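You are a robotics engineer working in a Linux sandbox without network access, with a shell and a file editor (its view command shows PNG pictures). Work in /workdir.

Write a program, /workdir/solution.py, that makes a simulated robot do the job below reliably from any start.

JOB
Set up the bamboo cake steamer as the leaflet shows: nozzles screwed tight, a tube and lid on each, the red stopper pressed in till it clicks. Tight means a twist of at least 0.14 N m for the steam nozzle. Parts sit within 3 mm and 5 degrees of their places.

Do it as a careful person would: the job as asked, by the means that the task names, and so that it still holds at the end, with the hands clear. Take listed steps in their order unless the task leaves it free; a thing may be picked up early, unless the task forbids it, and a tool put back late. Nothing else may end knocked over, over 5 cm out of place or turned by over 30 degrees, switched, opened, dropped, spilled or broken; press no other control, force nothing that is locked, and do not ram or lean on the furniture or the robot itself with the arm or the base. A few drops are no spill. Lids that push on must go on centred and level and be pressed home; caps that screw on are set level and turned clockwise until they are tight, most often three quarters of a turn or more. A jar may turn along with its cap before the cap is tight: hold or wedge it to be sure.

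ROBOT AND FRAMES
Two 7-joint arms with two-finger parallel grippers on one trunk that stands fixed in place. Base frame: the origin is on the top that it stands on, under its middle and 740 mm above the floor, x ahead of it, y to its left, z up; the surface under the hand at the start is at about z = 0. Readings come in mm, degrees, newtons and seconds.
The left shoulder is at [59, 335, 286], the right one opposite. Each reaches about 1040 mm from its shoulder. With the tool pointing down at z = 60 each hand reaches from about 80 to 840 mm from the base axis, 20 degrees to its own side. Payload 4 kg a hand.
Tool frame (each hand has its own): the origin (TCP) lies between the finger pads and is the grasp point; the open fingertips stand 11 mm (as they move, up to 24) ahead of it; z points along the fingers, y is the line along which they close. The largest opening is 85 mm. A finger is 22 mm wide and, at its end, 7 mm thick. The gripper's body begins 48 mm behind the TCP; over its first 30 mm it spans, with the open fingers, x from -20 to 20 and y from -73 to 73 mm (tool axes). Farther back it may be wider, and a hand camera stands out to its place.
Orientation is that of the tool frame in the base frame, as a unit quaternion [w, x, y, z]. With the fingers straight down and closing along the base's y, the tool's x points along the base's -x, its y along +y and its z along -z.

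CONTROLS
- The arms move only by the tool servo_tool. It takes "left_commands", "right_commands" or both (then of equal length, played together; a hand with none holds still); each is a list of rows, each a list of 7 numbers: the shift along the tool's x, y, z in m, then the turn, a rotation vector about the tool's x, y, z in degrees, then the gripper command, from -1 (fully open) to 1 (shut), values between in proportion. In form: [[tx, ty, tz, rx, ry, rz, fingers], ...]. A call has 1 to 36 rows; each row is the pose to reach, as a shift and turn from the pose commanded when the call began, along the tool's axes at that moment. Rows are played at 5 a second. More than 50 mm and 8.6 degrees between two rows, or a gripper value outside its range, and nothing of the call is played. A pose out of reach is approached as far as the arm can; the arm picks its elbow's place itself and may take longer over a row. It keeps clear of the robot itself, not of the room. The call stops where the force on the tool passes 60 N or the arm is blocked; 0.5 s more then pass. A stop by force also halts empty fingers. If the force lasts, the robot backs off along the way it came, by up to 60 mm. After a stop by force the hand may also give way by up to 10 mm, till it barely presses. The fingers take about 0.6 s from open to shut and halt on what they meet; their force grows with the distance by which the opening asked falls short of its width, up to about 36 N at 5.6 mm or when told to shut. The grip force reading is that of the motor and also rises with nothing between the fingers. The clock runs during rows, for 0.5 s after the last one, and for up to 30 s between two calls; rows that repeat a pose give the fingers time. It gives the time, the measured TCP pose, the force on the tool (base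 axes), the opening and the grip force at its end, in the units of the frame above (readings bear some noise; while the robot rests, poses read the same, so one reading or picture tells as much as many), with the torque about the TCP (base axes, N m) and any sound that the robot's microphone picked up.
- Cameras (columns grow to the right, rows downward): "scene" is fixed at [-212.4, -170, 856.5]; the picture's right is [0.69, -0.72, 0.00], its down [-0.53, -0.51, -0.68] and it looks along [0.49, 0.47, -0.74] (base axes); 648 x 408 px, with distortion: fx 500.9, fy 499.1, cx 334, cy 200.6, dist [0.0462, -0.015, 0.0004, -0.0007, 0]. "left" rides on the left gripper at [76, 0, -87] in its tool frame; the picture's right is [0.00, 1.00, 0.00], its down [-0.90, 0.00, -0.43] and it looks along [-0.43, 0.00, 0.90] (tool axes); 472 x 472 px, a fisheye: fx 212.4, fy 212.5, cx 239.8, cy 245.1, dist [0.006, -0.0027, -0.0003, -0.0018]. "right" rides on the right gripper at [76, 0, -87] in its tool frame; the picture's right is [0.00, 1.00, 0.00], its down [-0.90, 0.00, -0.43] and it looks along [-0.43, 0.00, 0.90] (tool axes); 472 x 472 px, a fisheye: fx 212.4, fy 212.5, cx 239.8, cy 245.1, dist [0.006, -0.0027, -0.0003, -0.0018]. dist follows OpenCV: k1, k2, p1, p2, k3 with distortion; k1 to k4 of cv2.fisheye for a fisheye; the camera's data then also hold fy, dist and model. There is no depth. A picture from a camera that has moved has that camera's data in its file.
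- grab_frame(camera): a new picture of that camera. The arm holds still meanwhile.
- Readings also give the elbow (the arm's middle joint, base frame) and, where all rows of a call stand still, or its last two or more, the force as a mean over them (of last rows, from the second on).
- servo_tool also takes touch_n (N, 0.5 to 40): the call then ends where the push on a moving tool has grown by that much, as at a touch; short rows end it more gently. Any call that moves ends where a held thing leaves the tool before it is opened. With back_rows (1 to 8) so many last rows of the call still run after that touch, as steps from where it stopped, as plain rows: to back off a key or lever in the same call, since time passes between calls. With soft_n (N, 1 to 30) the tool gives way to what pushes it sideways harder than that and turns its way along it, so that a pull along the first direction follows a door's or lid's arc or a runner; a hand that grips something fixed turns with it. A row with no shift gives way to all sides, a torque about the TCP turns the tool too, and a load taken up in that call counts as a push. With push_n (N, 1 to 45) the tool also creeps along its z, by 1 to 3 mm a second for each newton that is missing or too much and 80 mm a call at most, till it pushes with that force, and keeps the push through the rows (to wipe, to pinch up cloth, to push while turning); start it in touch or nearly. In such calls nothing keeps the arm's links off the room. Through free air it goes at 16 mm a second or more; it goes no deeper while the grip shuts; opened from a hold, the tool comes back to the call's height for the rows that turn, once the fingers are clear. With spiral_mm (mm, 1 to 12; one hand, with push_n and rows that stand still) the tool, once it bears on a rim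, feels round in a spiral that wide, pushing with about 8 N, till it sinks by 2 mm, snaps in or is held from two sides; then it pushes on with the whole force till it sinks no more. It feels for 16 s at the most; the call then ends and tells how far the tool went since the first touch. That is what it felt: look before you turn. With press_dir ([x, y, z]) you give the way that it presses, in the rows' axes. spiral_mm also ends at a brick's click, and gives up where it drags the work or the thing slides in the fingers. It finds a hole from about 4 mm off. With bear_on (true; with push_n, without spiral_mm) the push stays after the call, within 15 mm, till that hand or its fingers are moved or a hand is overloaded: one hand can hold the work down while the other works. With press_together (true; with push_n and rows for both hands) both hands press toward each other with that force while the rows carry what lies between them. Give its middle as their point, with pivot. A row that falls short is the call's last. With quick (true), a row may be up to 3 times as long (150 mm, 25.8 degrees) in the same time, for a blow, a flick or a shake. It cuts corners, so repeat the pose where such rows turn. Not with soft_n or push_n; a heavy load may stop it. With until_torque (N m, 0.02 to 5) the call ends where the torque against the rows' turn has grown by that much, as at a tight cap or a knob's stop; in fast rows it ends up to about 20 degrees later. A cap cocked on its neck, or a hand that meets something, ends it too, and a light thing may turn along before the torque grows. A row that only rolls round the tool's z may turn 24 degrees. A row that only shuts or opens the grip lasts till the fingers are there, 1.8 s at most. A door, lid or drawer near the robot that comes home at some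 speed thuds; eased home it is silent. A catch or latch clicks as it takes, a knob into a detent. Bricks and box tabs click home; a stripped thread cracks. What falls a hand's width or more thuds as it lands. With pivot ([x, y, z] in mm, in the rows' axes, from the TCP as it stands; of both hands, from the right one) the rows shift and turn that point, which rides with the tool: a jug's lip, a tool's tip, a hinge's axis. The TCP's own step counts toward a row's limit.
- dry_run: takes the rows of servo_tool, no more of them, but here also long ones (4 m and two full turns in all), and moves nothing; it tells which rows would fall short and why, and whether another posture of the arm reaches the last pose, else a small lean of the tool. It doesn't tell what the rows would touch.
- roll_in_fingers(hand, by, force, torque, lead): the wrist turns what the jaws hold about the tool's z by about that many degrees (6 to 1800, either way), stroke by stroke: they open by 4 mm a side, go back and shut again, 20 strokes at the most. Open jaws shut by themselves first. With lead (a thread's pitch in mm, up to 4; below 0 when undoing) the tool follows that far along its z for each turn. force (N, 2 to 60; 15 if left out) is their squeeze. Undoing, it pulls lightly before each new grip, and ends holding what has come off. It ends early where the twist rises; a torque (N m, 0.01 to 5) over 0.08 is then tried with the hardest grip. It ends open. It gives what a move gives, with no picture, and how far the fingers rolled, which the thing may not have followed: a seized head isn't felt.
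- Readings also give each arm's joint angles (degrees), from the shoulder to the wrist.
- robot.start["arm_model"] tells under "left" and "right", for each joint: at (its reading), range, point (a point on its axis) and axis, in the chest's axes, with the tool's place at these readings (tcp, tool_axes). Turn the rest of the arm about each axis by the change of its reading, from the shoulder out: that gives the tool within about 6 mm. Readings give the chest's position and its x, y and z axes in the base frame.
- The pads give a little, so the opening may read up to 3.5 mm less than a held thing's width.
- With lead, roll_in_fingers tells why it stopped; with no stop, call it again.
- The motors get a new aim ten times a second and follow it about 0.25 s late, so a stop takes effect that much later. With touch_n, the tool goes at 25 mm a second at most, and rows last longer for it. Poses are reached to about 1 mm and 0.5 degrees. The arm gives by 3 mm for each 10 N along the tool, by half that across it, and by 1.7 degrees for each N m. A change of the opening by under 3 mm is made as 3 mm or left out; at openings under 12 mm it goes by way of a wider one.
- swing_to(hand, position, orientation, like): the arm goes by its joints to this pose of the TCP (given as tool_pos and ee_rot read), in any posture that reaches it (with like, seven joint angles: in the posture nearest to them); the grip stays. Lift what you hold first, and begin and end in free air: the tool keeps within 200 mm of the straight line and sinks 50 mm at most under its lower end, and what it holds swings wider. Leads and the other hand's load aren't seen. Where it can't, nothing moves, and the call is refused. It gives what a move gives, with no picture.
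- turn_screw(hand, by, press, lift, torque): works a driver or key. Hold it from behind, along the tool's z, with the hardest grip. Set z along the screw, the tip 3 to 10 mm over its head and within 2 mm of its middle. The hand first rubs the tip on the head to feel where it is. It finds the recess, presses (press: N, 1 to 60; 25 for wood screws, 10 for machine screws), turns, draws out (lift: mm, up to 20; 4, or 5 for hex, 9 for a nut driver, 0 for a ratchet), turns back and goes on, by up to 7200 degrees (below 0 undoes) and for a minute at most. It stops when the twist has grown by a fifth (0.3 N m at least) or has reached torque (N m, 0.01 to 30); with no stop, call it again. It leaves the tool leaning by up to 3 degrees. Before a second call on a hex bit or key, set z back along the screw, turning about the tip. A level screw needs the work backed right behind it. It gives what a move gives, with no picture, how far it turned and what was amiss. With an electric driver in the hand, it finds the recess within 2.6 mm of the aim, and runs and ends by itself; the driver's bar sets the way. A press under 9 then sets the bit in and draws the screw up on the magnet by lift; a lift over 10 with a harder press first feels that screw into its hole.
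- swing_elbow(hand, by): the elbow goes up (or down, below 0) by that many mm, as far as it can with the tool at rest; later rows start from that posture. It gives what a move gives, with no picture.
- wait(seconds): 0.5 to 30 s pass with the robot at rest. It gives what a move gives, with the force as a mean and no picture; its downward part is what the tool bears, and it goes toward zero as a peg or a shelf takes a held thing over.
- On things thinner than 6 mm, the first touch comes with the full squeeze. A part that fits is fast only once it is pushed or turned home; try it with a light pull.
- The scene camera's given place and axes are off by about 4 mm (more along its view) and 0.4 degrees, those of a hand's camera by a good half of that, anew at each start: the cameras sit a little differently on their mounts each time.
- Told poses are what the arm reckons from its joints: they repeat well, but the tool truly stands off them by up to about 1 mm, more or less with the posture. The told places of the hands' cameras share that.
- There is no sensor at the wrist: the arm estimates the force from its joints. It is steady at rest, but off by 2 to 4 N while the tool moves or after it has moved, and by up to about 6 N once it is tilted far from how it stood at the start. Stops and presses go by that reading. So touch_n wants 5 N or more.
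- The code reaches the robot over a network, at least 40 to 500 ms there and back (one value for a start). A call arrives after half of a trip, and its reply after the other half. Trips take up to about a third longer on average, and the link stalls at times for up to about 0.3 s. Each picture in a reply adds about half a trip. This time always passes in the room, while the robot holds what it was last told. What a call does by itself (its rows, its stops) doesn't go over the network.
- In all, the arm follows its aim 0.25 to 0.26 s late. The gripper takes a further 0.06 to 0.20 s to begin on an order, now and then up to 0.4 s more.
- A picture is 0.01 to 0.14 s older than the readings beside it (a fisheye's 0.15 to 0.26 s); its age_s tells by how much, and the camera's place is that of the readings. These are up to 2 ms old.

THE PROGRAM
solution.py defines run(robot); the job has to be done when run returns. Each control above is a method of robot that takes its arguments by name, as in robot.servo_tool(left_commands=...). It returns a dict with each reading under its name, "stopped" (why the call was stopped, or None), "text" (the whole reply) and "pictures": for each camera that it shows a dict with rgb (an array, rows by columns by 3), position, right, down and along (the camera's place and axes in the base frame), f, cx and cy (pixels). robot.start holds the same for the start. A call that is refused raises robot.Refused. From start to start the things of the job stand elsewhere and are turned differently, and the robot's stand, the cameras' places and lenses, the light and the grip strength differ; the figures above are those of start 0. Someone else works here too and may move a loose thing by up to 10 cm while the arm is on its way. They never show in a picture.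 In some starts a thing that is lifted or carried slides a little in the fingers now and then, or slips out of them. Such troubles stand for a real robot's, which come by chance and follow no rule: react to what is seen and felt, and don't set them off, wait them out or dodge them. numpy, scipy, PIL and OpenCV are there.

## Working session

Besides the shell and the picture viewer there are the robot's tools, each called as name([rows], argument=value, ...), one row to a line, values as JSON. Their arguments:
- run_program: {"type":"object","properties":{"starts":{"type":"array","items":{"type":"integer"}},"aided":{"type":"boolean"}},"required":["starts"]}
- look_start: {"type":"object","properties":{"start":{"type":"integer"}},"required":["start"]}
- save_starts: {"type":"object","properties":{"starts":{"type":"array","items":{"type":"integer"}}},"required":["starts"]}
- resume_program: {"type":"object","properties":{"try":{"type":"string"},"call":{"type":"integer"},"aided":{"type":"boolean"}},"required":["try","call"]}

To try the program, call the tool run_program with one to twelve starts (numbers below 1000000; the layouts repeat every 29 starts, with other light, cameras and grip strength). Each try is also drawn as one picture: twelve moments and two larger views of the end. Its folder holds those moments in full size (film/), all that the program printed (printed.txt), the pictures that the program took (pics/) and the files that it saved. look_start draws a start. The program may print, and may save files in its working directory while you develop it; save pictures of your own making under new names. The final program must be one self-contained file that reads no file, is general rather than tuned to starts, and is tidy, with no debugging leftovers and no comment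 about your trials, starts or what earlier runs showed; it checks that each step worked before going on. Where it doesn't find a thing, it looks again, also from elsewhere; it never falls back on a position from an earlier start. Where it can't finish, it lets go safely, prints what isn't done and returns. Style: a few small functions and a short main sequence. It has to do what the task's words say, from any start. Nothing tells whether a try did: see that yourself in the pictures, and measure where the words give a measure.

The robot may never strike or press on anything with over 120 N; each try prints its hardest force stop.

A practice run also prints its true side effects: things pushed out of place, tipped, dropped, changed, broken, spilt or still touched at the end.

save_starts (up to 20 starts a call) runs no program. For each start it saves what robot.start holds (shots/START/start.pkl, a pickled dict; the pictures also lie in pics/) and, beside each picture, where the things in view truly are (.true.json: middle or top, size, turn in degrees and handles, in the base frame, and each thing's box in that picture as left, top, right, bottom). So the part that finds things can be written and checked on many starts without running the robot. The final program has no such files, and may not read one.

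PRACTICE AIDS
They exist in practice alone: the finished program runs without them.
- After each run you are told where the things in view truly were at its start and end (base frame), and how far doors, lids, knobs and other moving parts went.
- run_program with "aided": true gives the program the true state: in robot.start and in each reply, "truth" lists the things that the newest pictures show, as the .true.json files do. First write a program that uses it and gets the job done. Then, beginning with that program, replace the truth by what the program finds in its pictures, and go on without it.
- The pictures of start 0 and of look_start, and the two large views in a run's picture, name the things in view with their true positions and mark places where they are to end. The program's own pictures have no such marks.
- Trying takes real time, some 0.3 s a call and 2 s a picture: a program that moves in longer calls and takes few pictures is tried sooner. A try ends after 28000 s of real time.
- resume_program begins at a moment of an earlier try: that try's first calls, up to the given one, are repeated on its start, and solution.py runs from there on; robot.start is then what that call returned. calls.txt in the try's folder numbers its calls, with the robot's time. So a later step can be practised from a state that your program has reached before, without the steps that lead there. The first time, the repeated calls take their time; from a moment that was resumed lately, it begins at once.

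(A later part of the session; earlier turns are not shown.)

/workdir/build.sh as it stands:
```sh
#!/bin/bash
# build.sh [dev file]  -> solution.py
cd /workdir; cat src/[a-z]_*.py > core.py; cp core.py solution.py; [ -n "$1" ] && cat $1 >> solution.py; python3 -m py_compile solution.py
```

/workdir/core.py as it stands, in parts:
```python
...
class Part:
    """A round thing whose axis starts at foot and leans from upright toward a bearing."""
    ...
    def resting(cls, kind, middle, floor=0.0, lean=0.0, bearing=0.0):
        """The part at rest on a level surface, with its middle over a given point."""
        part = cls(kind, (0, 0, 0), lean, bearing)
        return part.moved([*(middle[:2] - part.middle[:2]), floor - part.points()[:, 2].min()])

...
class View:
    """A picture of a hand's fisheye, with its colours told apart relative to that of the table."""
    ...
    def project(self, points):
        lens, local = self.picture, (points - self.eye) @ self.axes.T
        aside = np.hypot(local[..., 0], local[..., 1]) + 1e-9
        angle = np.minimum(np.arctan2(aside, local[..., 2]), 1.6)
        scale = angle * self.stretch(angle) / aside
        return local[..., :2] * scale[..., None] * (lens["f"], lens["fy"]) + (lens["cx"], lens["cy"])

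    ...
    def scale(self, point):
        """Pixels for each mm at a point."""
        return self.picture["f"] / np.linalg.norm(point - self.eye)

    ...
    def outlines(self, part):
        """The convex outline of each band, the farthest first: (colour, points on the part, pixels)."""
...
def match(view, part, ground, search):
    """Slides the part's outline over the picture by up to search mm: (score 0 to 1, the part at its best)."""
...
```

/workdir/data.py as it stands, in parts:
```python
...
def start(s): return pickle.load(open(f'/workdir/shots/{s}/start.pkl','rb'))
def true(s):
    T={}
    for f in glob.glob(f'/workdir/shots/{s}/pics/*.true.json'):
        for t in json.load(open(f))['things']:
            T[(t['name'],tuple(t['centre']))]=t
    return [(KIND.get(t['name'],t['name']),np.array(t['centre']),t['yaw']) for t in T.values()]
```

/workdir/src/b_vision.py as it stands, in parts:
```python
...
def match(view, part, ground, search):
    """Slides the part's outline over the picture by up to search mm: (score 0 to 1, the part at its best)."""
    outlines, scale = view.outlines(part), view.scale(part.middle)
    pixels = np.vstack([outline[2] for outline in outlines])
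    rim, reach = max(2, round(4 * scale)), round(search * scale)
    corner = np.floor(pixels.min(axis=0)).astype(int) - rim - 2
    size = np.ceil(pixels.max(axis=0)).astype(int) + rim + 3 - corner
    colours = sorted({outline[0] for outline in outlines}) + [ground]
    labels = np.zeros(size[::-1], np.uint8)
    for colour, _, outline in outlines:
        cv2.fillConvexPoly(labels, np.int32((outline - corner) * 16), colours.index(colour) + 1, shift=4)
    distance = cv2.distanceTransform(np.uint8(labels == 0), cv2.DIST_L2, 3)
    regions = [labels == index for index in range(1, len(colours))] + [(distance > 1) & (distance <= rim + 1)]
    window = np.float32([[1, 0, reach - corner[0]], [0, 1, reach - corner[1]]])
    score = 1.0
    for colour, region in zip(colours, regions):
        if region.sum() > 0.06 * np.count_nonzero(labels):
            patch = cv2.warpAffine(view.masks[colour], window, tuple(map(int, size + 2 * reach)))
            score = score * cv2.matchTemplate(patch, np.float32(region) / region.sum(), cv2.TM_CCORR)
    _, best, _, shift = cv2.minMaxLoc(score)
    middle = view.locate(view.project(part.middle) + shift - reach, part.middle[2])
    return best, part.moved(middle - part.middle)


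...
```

```bash
cd /workdir; for f in lib0.py t_det.py data.py vis.py kin.py m.py; do echo "=== $f"; cat $f; done; ls runs; ls runs/*/ | head -80
```

```text
=== lib0.py
import numpy as np, cv2, pickle, math
from scipy.spatial.transform import Rotation as Rot

def down(yaw=0.0, pitch=0.0):
    return Rot.from_euler('z', yaw, degrees=True) * Rot.from_euler('y', -pitch, degrees=True) * Rot.from_quat([0,1,0,0])

class Arm:
    def __init__(s, robot, side, st):
        s.r, s.side, s.st, s.g = robot, side, st, -1.0
    @property
    def pos(s): return np.array(s.st['now'][s.side+'_tool_pos'], float)
    @property
    def rot(s):
        w,x,y,z = s.st['now'][s.side+'_ee_rot']; return Rot.from_quat([x,y,z,w])
    def note(s, out):
        s.st['now'] = {**s.st['now'], **out}
        return out
    def rows(s, p, R=None, step=45., turn=8., g=None):
        p0, R0 = s.pos, s.rot
        R = R0 if R is None else R
        d = R0.inv().apply(np.array(p,float)-p0); v = (R0.inv()*R).as_rotvec(degrees=True)
        n = max(1, math.ceil(np.linalg.norm(d)/step), math.ceil(np.linalg.norm(v)/turn))
        g = s.g if g is None else g
        return [[*(d*k/n/1000), *(v*k/n), g] for k in range(1,n+1)]
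    def servo(s, rows, **kw):
        s.g = rows[-1][6]
        return s.note(s.r.servo_tool(**{s.side+'_commands': [[float(x) for x in r] for r in rows]}, **kw))
    def move(s, p, R=None, step=45., turn=8., g=None, **kw):
        for _ in range(3):
            rows = s.rows(p, R, step, turn, g)
            out = s.servo(rows[:36], **kw)
            if len(rows) <= 36 or out['stopped']: return out
        raise RuntimeError('move does not get there')
    def pic(s):
        return s.r.grab_frame(camera=s.side)
    def show(s, tag):
        n=s.st['now']; h=s.side
        print(tag, 't',n['clock'], n[h+'_tool_pos'], n[h+'_ee_rot'], 'F',n[h+'_contact_force'], 'T',n[h+'_wrist_torque'], 'op',n[h+'_opening'], n[h+'_gripper_force'], 'J',n[h+'_joint angles'], n['stopped'])

def fk(m,q,base):
    R=np.eye(3);t=np.zeros(3);P=[];A=[]
    for p,a,d in zip(np.array(m['point']),np.array(m['axis']),np.array(q)-m['at']):
        P.append(R@p+t+base);A.append(R@a)
        r=Rot.from_rotvec(a/np.linalg.norm(a)*np.radians(d)).as_matrix()
        t=R@(p-r@p)+t;R=R@r
    return np.array(P),np.array(A),R@m['tcp']+t+base,R@np.array(m['tool_axes']).T
def ik(arm,p,R):
    from scipy.optimize import least_squares
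    m=arm.r.start['arm_model'][arm.side]; base=np.array(arm.r.start['chest position'])
    sg=-1 if arm.side=='left' else 1
    w=np.array(p)-309*R.apply([0,0,1.]); az=np.degrees(np.arctan2(w[1]+330*sg,w[0]-60))
    best=None
    for j7 in (-120,0,120):
        def res(q):
            P,A,t,M=fk(m,q,base)
            return np.r_[t-p,(Rot.from_matrix(M)*R.inv()).as_rotvec()*300,q[2]*.05]
        lo,hi=np.array(m['range']).T
        o=least_squares(res,[sg*az,20,0,100,0,60,j7],bounds=(lo,hi))
        if best is None or o.cost<best.cost: best=o
    return best.x,best.cost
def quat(R):
    x,y,z,w=R.as_quat(); return [float(w),float(x),float(y),float(z)]
def swing(arm,p,R):
    q,c=ik(arm,p,R)
    o=arm.note(arm.r.swing_to(hand=arm.side,position=[float(x) for x in p],orientation=quat(R),like=[float(x) for x in q]))
    print('like',q.round(0),round(c,1)); arm.show('swing'); return o
def grip(arm,g):
    o=arm.servo([[0,0,0,0,0,0,g]]); return o
def gcmd(w): return 1-2*w/85
def things(robot,name):
    return [np.array(t['centre']) for t in robot.start['truth'] if t['name']==name]

class Budget:
    def __init__(s,robot,n): s._r,s._n=robot,n; s.start=robot.start; s.Refused=robot.Refused
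    def __getattr__(s,k):
        f=getattr(s._r,k)
        def call(**kw):
            s._n-=1
            if s._n<0: raise SystemExit('budget')
            return f(**kw)
        return call
BASE={'stopped','text','clock','pictures','truth','chest position','chest axes'}
def extra(o):
    return {k:v for k,v in o.items() if k not in BASE and not k.startswith('left_') and not k.startswith('right_') and 'joints allow' not in k and not k.startswith('stopped in')}
def log(tag,n,h='right'):
    print(tag,n['clock'],n[h+'_tool_pos'],'F',n[h+'_contact_force'],'T',n[h+'_wrist_torque'],'op',n[h+'_opening'],'J7',n[h+'_joint angles'][6],(n['stopped'] or '')[:70],extra(n))
def truth(arm,name,near):
    o=arm.pic()
    for t in o['truth']:
        if t['name']==name and np.linalg.norm(np.array(t['centre'][:2])-near)<30: print('   true',t['centre'],t['yaw'],t['tilt'],t['foot_top_z'])
=== t_det.py
from core import *; from data import *; import time,sys
tot=miss=fp=0; errs=[]; lo=[]
for s in range(29):
    st=start(s); T=true(s); seen=set(); ch=[t for t in T if t[0]=='chest'][0]; line=''
    for h in('left','right'):
        t0=time.time(); v=View(st['pictures'][h]); sc,c=find_chest(v); t1=time.time()
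        line+=f' | {h} chest {sc:.2f}'+(f' e={gap(c,ch[1]):.0f},{(c[2]-ch[2]+180)%360-180:.0f}' if c is not None else '')
        P=find_parts(v,np.r_[ch[1][:2],ch[2]]); line+=f' t={t1-t0:.1f},{time.time()-t1:.1f}'
        for sc,p in P:
            m=[(gap(p.middle,t[1]),i) for i,t in enumerate(T) if t[0]==p.kind]; d,i=min(m)
            if d<20 and p.lean==0: seen.add(i); errs.append(d); lo.append((p.kind,sc))
            else: fp+=1; line+=f' FP({p.kind},{sc:.2f},{p.middle.round()},{p.lean},d={d:.0f})'
    ms=[(t[0],*t[1][:2].astype(int).tolist()) for i,t in enumerate(T) if t[0] in LYING and i not in seen]; miss+=len(ms)
    print(s,line,'MISS',ms)
print(miss,fp,np.percentile(errs,[50,90,100]))
for k in LYING: print(k,np.percentile([s for a,s in lo if a==k],[5,25,50,90]).round(2))
=== data.py
import pickle,json,glob,numpy as np
KIND={'bamboo tube':'tube','tube lid':'lid','steam nozzle':'nozzle','filler stopper':'stopper','steam chest':'chest'}
def start(s): return pickle.load(open(f'/workdir/shots/{s}/start.pkl','rb'))
def true(s):
    T={}
    for f in glob.glob(f'/workdir/shots/{s}/pics/*.true.json'):
        for t in json.load(open(f))['things']:
            T[(t['name'],tuple(t['centre']))]=t
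    return [(KIND.get(t['name'],t['name']),np.array(t['centre']),t['yaw']) for t in T.values()]
=== vis.py
import numpy as np,cv2,json
def load(f):
    c=json.load(open(f[:-4]+'.json')); c={k:(np.array(v) if isinstance(v,list) else v) for k,v in c.items()}
    c['rgb']=cv2.imread(f)[:,:,::-1].copy(); return c
def axes(c): return np.array([c['right'],c['down'],c['along']])
def project(c,P):
    q=(np.asarray(P,float)-c['position'])@axes(c).T
    r=np.hypot(q[...,0],q[...,1])+1e-9; t=np.arctan2(r,q[...,2]); k=c['dist']; t2=t*t
    d=t*(1+t2*(k[0]+t2*(k[1]+t2*(k[2]+t2*k[3]))))/r
    return np.stack([c['f']*d*q[...,0]+c['cx'],c['fy']*d*q[...,1]+c['cy']],-1)
def rays(c,uv):
    uv=np.asarray(uv,float); x=(uv[...,0]-c['cx'])/c['f']; y=(uv[...,1]-c['cy'])/c['fy']; d=np.hypot(x,y)+1e-9; t=d.copy(); k=c['dist']
    for _ in range(6):
        t2=t*t; t=d/(1+t2*(k[0]+t2*(k[1]+t2*(k[2]+t2*k[3]))))
    return np.stack([np.sin(t)*x/d,np.sin(t)*y/d,np.cos(t)],-1)@axes(c)
def plane(c,o,u,v,a,b,res,interp=cv2.INTER_CUBIC):
    A,B=np.meshgrid(np.arange(-a,a+1e-6,res),np.arange(-b,b+1e-6,res))
    uv=project(c,np.array(o)+A[...,None]*np.array(u)+B[...,None]*np.array(v)).astype(np.float32)
    return cv2.remap(c['rgb'],uv[...,0],uv[...,1],interp)
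def tri(cs,uvs):
    A=np.zeros((3,3));b=np.zeros(3)
    for c,uv in zip(cs,uvs):
        d=rays(c,uv);M=np.eye(3)-np.outer(d,d);A+=M;b+=M@c['position']
    return np.linalg.solve(A,b)
=== kin.py
import pickle,numpy as np
from scipy.spatial.transform import Rotation as Rot
np.set_printoptions(precision=3,suppress=True,linewidth=160)
def fk(m,q,base):
    R=np.eye(3);t=np.zeros(3);P=[];A=[]
    for p,a,d in zip(np.array(m['point']),np.array(m['axis']),np.array(q)-m['at']):
        P.append(R@p+t+base);A.append(R@a)
        r=Rot.from_rotvec(a/np.linalg.norm(a)*np.radians(d)).as_matrix()
        t=R@(p-r@p)+t;R=R@r
    return np.array(P),np.array(A),R@m['tcp']+t+base,R@np.array(m['tool_axes']).T
if __name__=='__main__':
  for s in (0,25):
    st=pickle.load(open(f'shots/{s}/start.pkl','rb'))
    for h in ('left','right'):
        m=st['arm_model'][h]
        for q in ([0]*7,[0,20,0,90,0,70,0]):
            P,A,t,R=fk(m,q,np.array(st['chest position']))
            print(h,q);
            if s==0: print(np.hstack([P,A]))
            print(t,R.T.round(2).tolist())
=== m.py
import sys,cv2,numpy as np
from mont import mont
# usage: m.py out cols scale rot files...
out,cols,scale,rot=sys.argv[1],int(sys.argv[2]),float(sys.argv[3]),int(sys.argv[4])
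ims=[]
for f in sys.argv[5:]:
    im=cv2.imread(f)
    if rot: im=im[::-1,::-1].copy()
    cv2.putText(im,f.split('/')[-1][:-4],(2,14),0,.5,(0,255,255),1)
    ims.append(im)
cv2.imwrite(out,mont(ims,cols,scale))
003_start0
004_start24
005_start24
006_start24
007_start24
008_start24
009_start24
runs/003_start0/:
calls.txt
film
film.png
pics
printed.txt
solution.py

runs/004_start24/:
calls.txt
film
film.png
pics
printed.txt
solution.py

runs/005_start24/:
calls.txt
film
film.png
pics
printed.txt
solution.py

runs/006_start24/:
calls.txt
film
film.png
pics
printed.txt
solution.py

runs/007_start24/:
calls.txt
film
film.png
pics
printed.txt
solution.py

runs/008_start24/:
calls.txt
film
film.png
pics
printed.txt
solution.py

runs/009_start24/:
calls.txt
film
film.png
pics
printed.txt
solution.py
```

```bash
cd /workdir; sed -i 's|np.float32(region) / region.sum()|np.float32(region / region.sum())|' src/b_vision.py; ./build.sh; time timeout 550 python3 t_det.py
```

```text
0  | left chest 1.00 e=3,1 t=0.1,1.1 FP(lid,1.00,[375. 182.  97.],121.0,d=167) FP(lid,0.84,[211. 154.  17.],180.0,d=8) FP(lid,0.82,[ 62. 148.  17.],180.0,d=7) FP(lid,0.65,[132. 203.  16.],121.0,d=5) FP(tube,0.60,[246. -72.  21.],90.0,d=34) FP(lid,0.44,[333. 417.  17.],180.0,d=292) FP(lid,0.41,[478. 409.  16.],121.0,d=374) | right chest 1.00 e=5,-1 t=0.1,1.0 FP(lid,0.87,[212. 142.  17.],180.0,d=4) FP(lid,0.83,[ 64. 140.  17.],180.0,d=6) FP(lid,0.82,[336. 392.  97.],121.0,d=275) FP(lid,0.76,[355. 146.  98.],0.0,d=143) FP(lid,0.75,[132. 203.  17.],180.0,d=5) FP(tube,0.46,[309. 613.  21.],90.0,d=49) FP(tube,0.46,[511. 572.  21.],90.0,d=53) FP(lid,0.45,[105. 346.  17.],180.0,d=140) MISS [('lid', 58, 142), ('lid', 129, 208), ('tube', 250, -38), ('lid', 212, 146)]
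1  | left chest 1.00 e=6,0 t=0.1,1.1 FP(lid,0.88,[126.  30.  16.],121.0,d=5) FP(lid,0.87,[ 278. -222.   17.],180.0,d=7) FP(lid,0.84,[  93. -150.   17.],180.0,d=7) FP(lid,0.83,[365. 159.  98.],0.0,d=268) FP(tube,0.66,[347. 305.  21.],90.0,d=9) FP(tube,0.65,[162. 396.  21.],90.0,d=22) | right chest 0.05 e=188,-139 t=0.1,0.2 FP(lid,0.70,[ 286. -246.   17.],180.0,d=18) MISS [('tube', 351, 297), ('lid', 280, -229), ('tube', 178, 380), ('lid', 87, -153), ('tube', 204, -101), ('lid', 130, 31), ('nozzle', 217, -30)]
2  | left chest 1.00 e=6,-1 t=0.1,1.0 FP(lid,1.00,[366. 360.  97.],121.0,d=336) FP(lid,0.82,[405.  23.  16.],121.0,d=3) FP(lid,0.78,[301. -60.  17.],180.0,d=9) FP(lid,0.75,[ 518. -105.   17.],180.0,d=12) FP(lid,0.44,[198. 223.  16.],121.0,d=286) | right chest 1.00 e=3,-0 t=0.1,1.0 FP(lid,1.00,[367. 345.  97.],121.0,d=321) FP(lid,0.87,[296. -67.  17.],180.0,d=2) FP(lid,0.80,[400.  23.  17.],180.0,d=6) FP(lid,0.76,[ 521. -118.   16.],121.0,d=2) FP(tube,0.40,[214. -97.  21.],90.0,d=6) MISS [('lid', 298, -68), ('lid', 523, -116), ('lid', 405, 26)]
3  | left chest 1.00 e=7,-0 t=0.1,1.3 FP(lid,1.00,[366. -40.  97.],121.0,d=152) FP(lid,0.74,[146.  43.  17.],180.0,d=18) FP(lid,0.69,[224.  -1.  16.],121.0,d=5) | right chest 1.00 e=7,-0 t=0.1,1.0 FP(lid,1.00,[410.  26.  97.],121.0,d=193) FP(lid,1.00,[414. -18.  97.],121.0,d=195) FP(lid,0.87,[382. -88.  98.],0.0,d=184) FP(lid,0.78,[216.  -4.  16.],121.0,d=4) FP(lid,0.74,[126. -54.  17.],180.0,d=11) FP(lid,0.72,[135.  27.  17.],180.0,d=13) FP(tube,0.59,[443. 337.  21.],90.0,d=33) MISS [('lid', 219, -2), ('lid', 129, 38), ('tube', 244, -333)]
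4  | left chest 1.00 e=3,-0 t=0.1,1.0 FP(lid,0.89,[135. -12.  17.],180.0,d=8) FP(lid,0.88,[227. -38.  17.],180.0,d=8) FP(lid,0.82,[308. 301.  17.],180.0,d=8) FP(tube,0.65,[ 415. -305.   21.],90.0,d=27) FP(nozzle,0.46,[326. 415.  14.],0.0,d=221) | right chest 1.00 e=3,-0 t=0.1,0.8 FP(lid,0.97,[355. -80.  98.],0.0,d=135) FP(lid,0.82,[221. -46.  16.],121.0,d=4) FP(lid,0.75,[137. -22.  17.],180.0,d=10) FP(tube,0.63,[322. 441.  21.],90.0,d=24) FP(lid,0.48,[308. 293.  16.],121.0,d=16) FP(lid,0.47,[ 699. -529.   16.],121.0,d=676) FP(tube,0.44,[ 418. -296.   21.],90.0,d=19) MISS [('tube', 326, 418), ('lid', 128, -16), ('lid', 225, -46), ('tube', 414, -278), ('lid', 307, 309)]
5  | left chest 1.00 e=2,0 t=0.1,1.2 FP(lid,1.00,[427. 258.  97.],121.0,d=152) FP(lid,0.86,[201. 423.  17.],180.0,d=4) FP(lid,0.82,[278. 294.  17.],180.0,d=6) FP(tube,0.59,[274.  36.  21.],90.0,d=20) FP(lid,0.56,[ 254. -148.   16.],121.0,d=12) FP(nozzle,0.42,[168. 287.  14.],0.0,d=89) | right chest 1.00 e=4,0 t=0.1,0.9 FP(lid,1.00,[431. 233.  97.],121.0,d=162) FP(lid,0.85,[ 251. -150.   17.],180.0,d=9) FP(lid,0.78,[278. 277.  17.],180.0,d=11) FP(tube,0.50,[226. 640.  21.],90.0,d=20) MISS [('lid', 247, -158), ('lid', 278, 288)]
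6  | left chest 1.00 e=5,-0 t=0.1,1.2 FP(lid,0.78,[  82. -229.   17.],180.0,d=12) FP(lid,0.73,[ 219. -160.   16.],121.0,d=1) FP(lid,0.71,[412. -46.  98.],0.0,d=223) FP(tube,0.61,[197. 414.  21.],90.0,d=20) FP(lid,0.60,[122. -78.  16.],121.0,d=5) FP(lid,0.44,[105. 348.  17.],180.0,d=427) FP(lid,0.41,[ 612. -184.   16.],121.0,d=394) FP(tube,0.41,[246. -87.  21.],90.0,d=4) | right chest 1.00 e=7,0 t=0.1,0.9 FP(lid,1.00,[383. -46.  97.],121.0,d=199) FP(lid,0.93,[  80. -239.   16.],121.0,d=4) FP(lid,0.86,[ 226. -163.   17.],180.0,d=8) FP(lid,0.76,[135. -87.  17.],180.0,d=12) FP(stopper,0.67,[115. 216.  16.],90.0,d=5) FP(nozzle,0.57,[275. 427.  17.],109.0,d=17) FP(tube,0.57,[275. 279.  21.],90.0,d=25) FP(tube,0.51,[248. -72.  21.],90.0,d=13) MISS [('tube', 201, 394), ('lid', 76, -240), ('lid', 219, -159), ('tube', 250, -85), ('lid', 126, -79)]
7  | left chest 1.00 e=6,0 t=0.1,1.3 FP(lid,1.00,[ 388. -105.   97.],121.0,d=175) FP(lid,0.87,[220. -55.  17.],180.0,d=13) FP(lid,0.84,[365. 450.  16.],121.0,d=3) FP(lid,0.62,[136. 107.  16.],121.0,d=1) FP(tube,0.53,[ 396. -386.   21.],90.0,d=36) FP(lid,0.45,[503.  99.  16.],121.0,d=331) | right chest 1.00 e=4,-0 t=0.1,0.7 FP(lid,0.98,[ 370. -140.   98.],0.0,d=170) FP(lid,0.76,[228. -70.  17.],180.0,d=11) FP(lid,0.74,[152.  94.  17.],180.0,d=20) FP(tube,0.64,[ 400. -365.   21.],90.0,d=17) FP(tube,0.58,[233. 190.  21.],90.0,d=17) MISS [('tube', 240, 174), ('lid', 217, -67), ('lid', 137, 107), ('tube', 393, -350)]
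8  | left chest 1.00 e=2,0 t=0.1,0.8 FP(lid,0.71,[320. -43.  98.],0.0,d=141) FP(lid,0.63,[ 285. -167.   17.],180.0,d=13) FP(tube,0.55,[ 358. -335.   21.],90.0,d=28) FP(lid,0.52,[198. -99.  17.],180.0,d=9) | right chest 1.00 e=1,0 t=0.1,0.9 FP(lid,0.90,[318. -63.  98.],0.0,d=121) FP(lid,0.87,[ 286. -182.   17.],180.0,d=3) FP(lid,0.71,[ 202. -113.   17.],180.0,d=10) FP(tube,0.59,[468. 346.  21.],90.0,d=14) FP(lid,0.42,[ 670. -544.   16.],121.0,d=531) MISS [('lid', 284, -180), ('lid', 194, -107)]
9  | left chest 1.00 e=1,0 t=0.1,1.0 FP(lid,1.00,[ 346. -191.   97.],121.0,d=184) FP(lid,0.92,[ 383. -205.   97.],121.0,d=159) FP(lid,0.77,[434. 334.  17.],180.0,d=19) FP(lid,0.77,[190. 104.  17.],180.0,d=8) FP(lid,0.57,[ 421. -350.   16.],121.0,d=10) FP(tube,0.55,[429. 247.  21.],90.0,d=15) FP(tube,0.53,[234. 303.  21.],90.0,d=15) FP(tube,0.49,[ 306. -399.   21.],90.0,d=37) FP(lid,0.46,[112. 350.  17.],180.0,d=250) | right chest 1.00 e=3,0 t=0.1,1.0 FP(lid,1.00,[ 402. -111.   97.],121.0,d=249) FP(lid,1.00,[393. -31.  97.],121.0,d=251) FP(lid,0.98,[ 375. -226.   98.],0.0,d=141) FP(lid,0.82,[ 413. -355.   17.],180.0,d=8) FP(lid,0.45,[ 308. -251.   17.],180.0,d=155) MISS [('tube', 237, 289), ('lid', 419, -360), ('lid', 186, 111), ('tube', 306, -362), ('lid', 442, 351)]
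10  | left chest 1.00 e=6,-0 t=0.1,1.0 FP(lid,0.94,[200.  83.  17.],180.0,d=1) FP(lid,0.91,[383.  50.  98.],0.0,d=185) FP(lid,0.89,[240. -77.  17.],180.0,d=4) FP(lid,0.70,[ 129. -119.   16.],121.0,d=2) FP(lid,0.56,[136. 112.  16.],121.0,d=70) FP(lid,0.51,[107. 360.  17.],180.0,d=291) FP(tube,0.48,[ 427. -362.   21.],90.0,d=41) | right chest 1.00 e=6,-1 t=0.1,1.1 FP(lid,1.00,[372.   0.  97.],121.0,d=153) FP(lid,0.71,[248. -87.  17.],180.0,d=10) FP(tube,0.56,[424. 322.  21.],90.0,d=83) FP(nozzle,0.42,[280. 229.  14.],0.0,d=165) MISS [('lid', 241, -80), ('lid', 130, -118), ('lid', 201, 84)]
11  | left chest 1.00 e=4,0 t=0.1,1.1 FP(lid,1.00,[427.   1.  98.],180.0,d=344) FP(lid,0.97,[384.  61.  98.],0.0,d=277) FP(lid,0.82,[356. 328.  17.],180.0,d=9) FP(lid,0.73,[ 372. -476.   16.],121.0,d=16) FP(tube,0.55,[213. 252.  21.],90.0,d=23) FP(lid,0.48,[696. 480.  16.],121.0,d=369) | right chest 1.00 e=2,-0 t=0.1,1.0 FP(lid,1.00,[355.   3.  97.],121.0,d=334) FP(lid,0.90,[ 216. -403.   17.],180.0,d=6) FP(lid,0.80,[ 370. -488.   16.],121.0,d=3) FP(tube,0.63,[228. 262.  21.],90.0,d=22) FP(tube,0.57,[427. 255.  21.],90.0,d=27) FP(lid,0.50,[349. 323.  16.],121.0,d=15) MISS [('lid', 214, -408), ('tube', 233, 240), ('lid', 371, -491), ('lid', 355, 337)]
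12  | left chest 1.00 e=3,1 t=0.1,0.9 FP(lid,0.82,[280. 466.  17.],180.0,d=8) FP(lid,0.80,[420. 290.  98.],0.0,d=230) FP(lid,0.77,[339. -66.  17.],180.0,d=16) FP(lid,0.60,[ 354. -260.   16.],121.0,d=13) FP(tube,0.57,[ 41. 142.  21.],90.0,d=16) | right chest 1.00 e=7,0 t=0.1,0.9 FP(lid,1.00,[390. 227.  97.],121.0,d=269) FP(lid,0.84,[ 351. -271.   16.],121.0,d=2) FP(lid,0.79,[337. -83.  17.],180.0,d=5) FP(tube,0.61,[225. 419.  21.],90.0,d=22) FP(tube,0.60,[ 44. 158.  21.],90.0,d=14) FP(lid,0.52,[273. 455.  16.],121.0,d=20) MISS [('lid', 351, -273), ('lid', 341, -81), ('tube', 55, 149), ('lid', 282, 474)]
13  | left chest 1.00 e=4,0 t=0.1,0.8 FP(lid,1.00,[ 273. -172.   97.],121.0,d=151) FP(lid,0.96,[347.  66.  98.],0.0,d=195) FP(lid,0.92,[122.  28.  17.],180.0,d=8) FP(lid,0.87,[262. 240.  17.],180.0,d=4) FP(lid,0.59,[110. 370.  17.],180.0,d=197) FP(lid,0.51,[ 255. -310.   16.],121.0,d=12) FP(tube,0.49,[244. 335.  21.],90.0,d=24) FP(lid,0.44,[280.  84.  17.],180.0,d=158) FP(lid,0.43,[417.  72.  17.],180.0,d=231) | right chest 1.00 e=4,-2 t=0.1,1.0 FP(lid,1.00,[322.  29.  97.],121.0,d=205) FP(lid,0.69,[ 257. -320.   17.],180.0,d=2) MISS [('tube', 257, 314), ('lid', 257, -322), ('lid', 117, 22), ('lid', 258, 240)]
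14  | left chest 1.00 e=7,-0 t=0.1,1.3 FP(lid,1.00,[422.  15.  97.],121.0,d=265) FP(lid,0.94,[128. 145.  17.],180.0,d=6) FP(lid,0.78,[ 152. -134.   17.],180.0,d=18) FP(lid,0.69,[176. -80.  16.],121.0,d=7) FP(tube,0.61,[ 523. -166.   21.],90.0,d=25) FP(lid,0.40,[539. -82.  16.],121.0,d=362) | right chest 0.72 e=17,178 t=0.1,1.2 FP(lid,1.00,[492.  10.  97.],121.0,d=330) FP(lid,1.00,[495. -21.  97.],121.0,d=325) FP(lid,0.74,[452. -19.  98.],0.0,d=283) FP(lid,0.74,[183. -91.  17.],180.0,d=8) FP(lid,0.69,[130. 131.  17.],180.0,d=14) FP(lid,0.42,[ 213. -507.   16.],121.0,d=364) MISS [('lid', 177, -87), ('lid', 123, 143)]
15  | left chest 1.00 e=7,1 t=0.1,1.2 FP(lid,0.82,[ 236. -175.   17.],180.0,d=16) FP(lid,0.81,[ 384. -171.   98.],0.0,d=160) FP(lid,0.73,[364. 216.  17.],180.0,d=9) FP(lid,0.62,[ 303. -319.   16.],121.0,d=7) | right chest 1.00 e=10,-1 t=0.1,0.8 FP(lid,1.00,[ 340. -173.   97.],121.0,d=115) FP(lid,0.80,[ 298. -328.   17.],180.0,d=3) FP(lid,0.72,[ 225. -194.   17.],180.0,d=8) FP(lid,0.49,[ 734. -620.   16.],121.0,d=525) FP(lid,0.47,[355. 207.  16.],121.0,d=18) MISS [('lid', 299, -325), ('lid', 225, -186), ('lid', 361, 224), ('nozzle', 109, 186)]
16  | left chest 1.00 e=3,-1 t=0.1,0.8 FP(lid,0.84,[ 250. -184.   17.],180.0,d=10) FP(tube,0.56,[ 357. -364.   21.],90.0,d=26) | right chest 1.00 e=3,-0 t=0.1,0.9 FP(lid,1.00,[351. -93.  97.],121.0,d=146) FP(lid,0.82,[ 128. -133.   16.],121.0,d=6) FP(lid,0.78,[ 240. -191.   16.],121.0,d=3) FP(lid,0.76,[  59. -165.   16.],121.0,d=6) FP(tube,0.51,[256. 361.  21.],90.0,d=9) FP(tube,0.47,[ 372. -346.   21.],90.0,d=11) MISS [('lid', 56, -160), ('tube', 260, 352), ('lid', 242, -189), ('tube', 364, -339), ('lid', 126, -127)]
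17  | left chest 1.00 e=4,0 t=0.1,1.4 FP(lid,1.00,[436.  46.  98.],180.0,d=214) FP(lid,0.96,[392. -61.  98.],0.0,d=193) FP(lid,0.84,[  91. -100.   17.],180.0,d=8) FP(lid,0.73,[ 257. -296.   17.],180.0,d=8) FP(tube,0.66,[436. 487.  21.],90.0,d=23) FP(lid,0.66,[224.  30.  17.],180.0,d=2) FP(tube,0.56,[ 313. -217.   21.],90.0,d=23) FP(lid,0.48,[ 216. -131.   16.],121.0,d=136) | right chest 1.00 e=8,-0 t=0.1,0.7 FP(lid,1.00,[360. -46.  97.],121.0,d=158) FP(lid,0.94,[ 260. -307.   17.],180.0,d=4) FP(lid,0.66,[228.  27.  16.],121.0,d=7) MISS [('tube', 437, 464), ('lid', 83, -102), ('lid', 257, -304), ('lid', 223, 32)]
18  | left chest 1.00 e=5,0 t=0.1,0.8 FP(lid,0.81,[ 364. -228.   16.],121.0,d=7) FP(lid,0.81,[395. 133.  98.],0.0,d=263) FP(lid,0.78,[ 334. -333.   17.],180.0,d=19) FP(lid,0.69,[150. 150.  17.],180.0,d=18) FP(tube,0.68,[230. 325.  21.],90.0,d=19) FP(tube,0.65,[465. 318.  21.],90.0,d=14) FP(tube,0.42,[ 252. -266.   21.],90.0,d=16) | right chest 1.00 e=2,-0 t=0.1,0.7 FP(lid,0.66,[ 358. -229.   16.],121.0,d=2) FP(lid,0.65,[ 328. -353.   17.],180.0,d=2) FP(lid,0.49,[ 732. -570.   16.],121.0,d=459) MISS [('tube', 237, 307), ('lid', 358, -231), ('tube', 459, 306), ('lid', 328, -351), ('lid', 134, 158)]
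19  | left chest 1.00 e=6,0 t=0.1,1.1 FP(lid,1.00,[380.  66.  97.],121.0,d=152) FP(lid,1.00,[438. 215.  98.],180.0,d=281) FP(lid,0.90,[206.  70.  17.],180.0,d=8) FP(lid,0.65,[ 440. -122.   16.],121.0,d=5) FP(lid,0.52,[347. -67.  17.],180.0,d=16) | right chest 1.00 e=0,-1 t=0.1,0.9 FP(lid,0.83,[ 435. -128.   17.],180.0,d=5) FP(lid,0.83,[346. -86.  17.],180.0,d=4) FP(lid,0.80,[205.  55.  17.],180.0,d=10) FP(lid,0.70,[403.  25.  98.],0.0,d=121) FP(tube,0.52,[290. 601.  21.],90.0,d=11) FP(nozzle,0.42,[ 349. -263.   14.],0.0,d=303) MISS [('lid', 349, -83), ('lid', 440, -127), ('lid', 201, 64)]
20  | left chest 1.00 e=9,-1 t=0.1,0.8 FP(lid,0.98,[433. 231.  98.],0.0,d=184) FP(lid,0.93,[292. 100.  16.],121.0,d=9) FP(lid,0.71,[ 307. -186.   16.],121.0,d=5) FP(tube,0.58,[ 373. -242.   21.],90.0,d=36) | right chest 1.00 e=6,-1 t=0.1,0.8 FP(lid,1.00,[401. 173.  97.],121.0,d=122) FP(lid,0.94,[461. 222.  97.],121.0,d=200) FP(lid,0.84,[ 307. -181.   17.],180.0,d=2) FP(lid,0.80,[295. 104.  16.],121.0,d=5) FP(lid,0.70,[ 155. -272.   17.],180.0,d=4) FP(tube,0.62,[174. 433.  21.],90.0,d=17) FP(tube,0.59,[530. 412.  21.],90.0,d=33) FP(nozzle,0.41,[ 396. -236.   13.],0.0,d=278) MISS [('lid', 309, -182), ('lid', 153, -275), ('tube', 381, -207), ('lid', 299, 106)]
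21  | left chest 1.00 e=3,0 t=0.1,1.3 FP(lid,0.89,[ 255. -300.   17.],180.0,d=12) FP(lid,0.88,[ 363. -358.   17.],180.0,d=9) FP(lid,0.76,[ 375. -175.   98.],0.0,d=185) FP(nozzle,0.43,[ 202. -192.   14.],0.0,d=234) FP(lid,0.41,[ 310. -282.   16.],121.0,d=69) | right chest 1.00 e=10,1 t=0.1,0.6 FP(lid,1.00,[ 334. -175.   97.],121.0,d=159) FP(lid,0.83,[ 358. -366.   16.],121.0,d=1) FP(lid,0.80,[ 246. -308.   16.],121.0,d=1) FP(tube,0.58,[ 198. -168.   21.],90.0,d=24) MISS [('lid', 359, -366), ('lid', 246, -307), ('tube', 204, -191), ('lid', 174, -102), ('nozzle', 105, 21), ('nozzle', 107, 191)]
22  | left chest 1.00 e=3,0 t=0.1,1.0 FP(lid,1.00,[372. -36.  97.],121.0,d=205) FP(lid,1.00,[342. -38.  97.],121.0,d=182) FP(lid,0.65,[ 228. -233.   16.],121.0,d=4) FP(lid,0.61,[195.  73.  16.],121.0,d=6) FP(lid,0.51,[ 267. -309.   16.],121.0,d=5) | right chest 1.00 e=11,-1 t=0.1,0.7 FP(lid,0.89,[ 272. -307.   17.],180.0,d=6) FP(lid,0.82,[366. -78.  98.],0.0,d=204) FP(lid,0.73,[204.  69.  17.],180.0,d=8) FP(lid,0.68,[ 230. -227.   17.],180.0,d=2) FP(lid,0.46,[299. -48.  17.],180.0,d=159) MISS [('lid', 271, -312), ('tube', 125, 410), ('lid', 229, -229), ('lid', 200, 76)]
23  | left chest 1.00 e=1,-0 t=0.1,1.1 FP(lid,1.00,[ 415. -356.   97.],121.0,d=198) FP(lid,0.90,[270.   7.  17.],180.0,d=6) FP(lid,0.89,[ 168. -276.   17.],180.0,d=9) FP(lid,0.62,[ 394. -560.   16.],121.0,d=8) FP(tube,0.51,[ 402. -677.   21.],90.0,d=37) FP(lid,0.46,[ 215. -118.   16.],121.0,d=138) FP(lid,0.44,[210. -44.  16.],121.0,d=77) | right chest 1.00 e=4,0 t=0.1,0.7 FP(lid,1.00,[ 370. -390.   97.],121.0,d=165) FP(lid,0.91,[ 352. -194.   97.],121.0,d=210) FP(lid,0.76,[ 392. -557.   17.],180.0,d=7) FP(nozzle,0.45,[195. -87.  14.],0.0,d=101) MISS [('tube', 370, 26), ('lid', 398, -553), ('tube', 196, -79), ('tube',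 406, -640), ('lid', 265, 10)]
24  | left chest 1.00 e=8,1 t=0.1,1.1 FP(lid,1.00,[405.  66.  97.],121.0,d=212) FP(lid,0.82,[479. 387.  17.],180.0,d=8) FP(lid,0.69,[ 293. -102.   16.],121.0,d=10) FP(tube,0.53,[360. 473.  21.],90.0,d=41) FP(tube,0.53,[ 423. -242.   21.],90.0,d=45) FP(lid,0.44,[235. 248.  16.],121.0,d=288) | right chest 1.00 e=3,0 t=0.1,0.9 FP(lid,0.96,[ 287. -114.   17.],180.0,d=3) FP(lid,0.89,[ 183. -119.   17.],180.0,d=3) FP(lid,0.89,[422.  13.  98.],0.0,d=182) FP(tube,0.62,[352. 452.  21.],90.0,d=22) MISS [('tube', 362, 432), ('lid', 180, -117), ('lid', 290, -112), ('tube', 420, -197), ('lid', 486, 390)]
25  | left chest 1.00 e=2,0 t=0.1,0.8 FP(lid,1.00,[264. 454.  97.],121.0,d=174) FP(lid,0.76,[539. 468.  16.],121.0,d=4) FP(lid,0.72,[402. 349.  16.],121.0,d=4) FP(lid,0.42,[347. 963.  16.],121.0,d=528) | right chest 0.98 e=5,0 t=0.1,0.6 FP(lid,1.00,[270. 389.  97.],121.0,d=139) FP(lid,0.73,[400. 340.  17.],180.0,d=13) FP(lid,0.58,[531. 465.  16.],121.0,d=9) MISS [('lid', 538, 471), ('lid', 404, 352)]
26  | left chest 0.98 e=12,0 t=0.1,1.0 FP(lid,0.91,[279. 571.  17.],180.0,d=7) FP(lid,0.58,[502. 318.  16.],121.0,d=340) FP(lid,0.48,[364. 260.  17.],180.0,d=271) | right chest 1.00 e=2,-0 t=0.1,0.9 FP(lid,0.85,[380.  33.  98.],0.0,d=180) FP(lid,0.77,[135. 111.  16.],121.0,d=1) FP(lid,0.70,[204.  39.  17.],180.0,d=4) FP(lid,0.57,[278. 553.  16.],121.0,d=17) FP(tube,0.53,[467. 574.  21.],90.0,d=10) FP(tube,0.52,[166. 325.  21.],90.0,d=19) MISS [('tube', 177, 309), ('lid', 136, 112), ('tube', 463, 565), ('lid', 200, 40), ('tube', 200, -44), ('lid', 273, 569)]
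27  | left chest 1.00 e=4,-0 t=0.1,1.3 FP(lid,1.00,[ 352. -122.   97.],121.0,d=138) FP(lid,0.91,[ 247. -195.   17.],180.0,d=11) FP(lid,0.77,[ 390. -109.   98.],0.0,d=177) FP(tube,0.62,[433. 294.  21.],90.0,d=21) FP(tube,0.58,[ 398. -379.   21.],90.0,d=28) FP(lid,0.44,[441. 183.  17.],180.0,d=392) | right chest 1.00 e=2,-0 t=0.1,0.6 FP(lid,1.00,[ 353. -110.   97.],121.0,d=146) FP(lid,0.83,[ 299. -397.   17.],180.0,d=3) FP(lid,0.72,[ 243. -211.   17.],180.0,d=9) MISS [('tube', 236, 334), ('lid', 240, -203), ('tube', 439, 274), ('lid', 298, -394), ('lid', 102, -14)]
28  | left chest 1.00 e=8,0 t=0.1,1.3 FP(lid,1.00,[ 392. -166.   97.],121.0,d=203) FP(lid,0.87,[265. 172.  17.],180.0,d=4) FP(lid,0.74,[229. 275.  17.],180.0,d=8) FP(lid,0.54,[ 196. -227.   16.],121.0,d=10) FP(lid,0.49,[226.   5.  16.],121.0,d=174) FP(lid,0.47,[514.  43.  17.],180.0,d=285) FP(lid,0.44,[375.  51.  17.],180.0,d=168) FP(lid,0.41,[685. 468.  16.],121.0,d=496) | right chest 1.00 e=2,-0 t=0.1,0.8 FP(lid,0.83,[ 410. -222.   98.],0.0,d=209) FP(lid,0.79,[ 209. -239.   17.],180.0,d=9) FP(tube,0.70,[158. -30.  21.],90.0,d=14) FP(tube,0.63,[415. 208.  21.],90.0,d=13) MISS [('lid', 201, -236)]
116 309 [ 3.92085893  7.36714528 13.45580546]
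stopper [0.48 0.6  0.67 0.73]
nozzle [0.49 0.66 0.74 0.81]
tube [0.43 0.46 0.49 0.57]
lid [0.46 0.51 0.6  0.7 ]
real	0m59.810s
user	0m59.728s
sys	0m0.163s
```

```bash
cd /workdir; cat > dbg.py <<'EOF'
from core import *; from data import *
COL=dict(table=(90,60,30),steel=(170,170,170),yellow=(0,220,255),red=(0,0,255),dark=(0,0,0),knob=(255,0,255))
def classes(v):
    im=np.full(v.light.shape+(3,),60,np.uint8)
    for k in ('table','steel','yellow','red','dark','knob'): im[v.masks[k]>0]=COL[k]
    return im
def crop(v,p,size=40,S=6,im=None,parts=None):
    c=np.round(v.project(p.middle)).astype(int); src=v.picture['rgb'][:,:,::-1] if im is None else im
    M=np.float32([[S,0,-(c[0]-size/2)*S+ (S-1)/2*0],[0,S,-(c[1]-size/2)*S]])
    out=cv2.warpAffine(src,M,(size*S,size*S),flags=cv2.INTER_CUBIC if im is None else cv2.INTER_NEAREST)
    for q in parts or []:
        for col,loc,px in v.outlines(q):
            cv2.polylines(out,[np.int32((px@M[:,:2].T+M[:,2])*16)],True,(0,255,0),1,cv2.LINE_AA,4)
    return out
EOF
cat > t1.py <<'EOF'
from dbg import *; import sys
rows=[]
for s in map(int,sys.argv[2:]):
    st=start(s); T=true(s); row=[];row2=[]
    for h in('left','right'):
        v=View(st['pictures'][h])
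        for k,c,y in T:
            if k==sys.argv[1] and len(row)<6:
                p=Part.resting(k,c); px=v.project(p.middle)
                if 10<px.min() and px.max()<462:
                    sc,q=match(v,p,'table',10)
                    n=int(120*v.scale(p.middle)) if k=='tube' else int(80*v.scale(p.middle))
                    a=cv2.resize(crop(v,q,n,parts=[q]),(200,200),interpolation=cv2.INTER_AREA); cv2.putText(a,f'{sc:.2f} {n}',(2,14),0,.5,(0,255,255),1)
                    row.append(a); row2.append(cv2.resize(crop(v,q,n,im=classes(v)),(200,200)))
    for r in (row,row2): rows.append(np.hstack(r+[np.zeros((200,200,3),np.uint8)]*(6-len(r))))
cv2.imwrite('pics/t1.png',np.vstack(rows))
EOF
python3 t1.py lid 0 4 12; cp pics/t1.png pics/t1a.png; python3 t1.py tube 0 4 12
```

```text
(no output)
```

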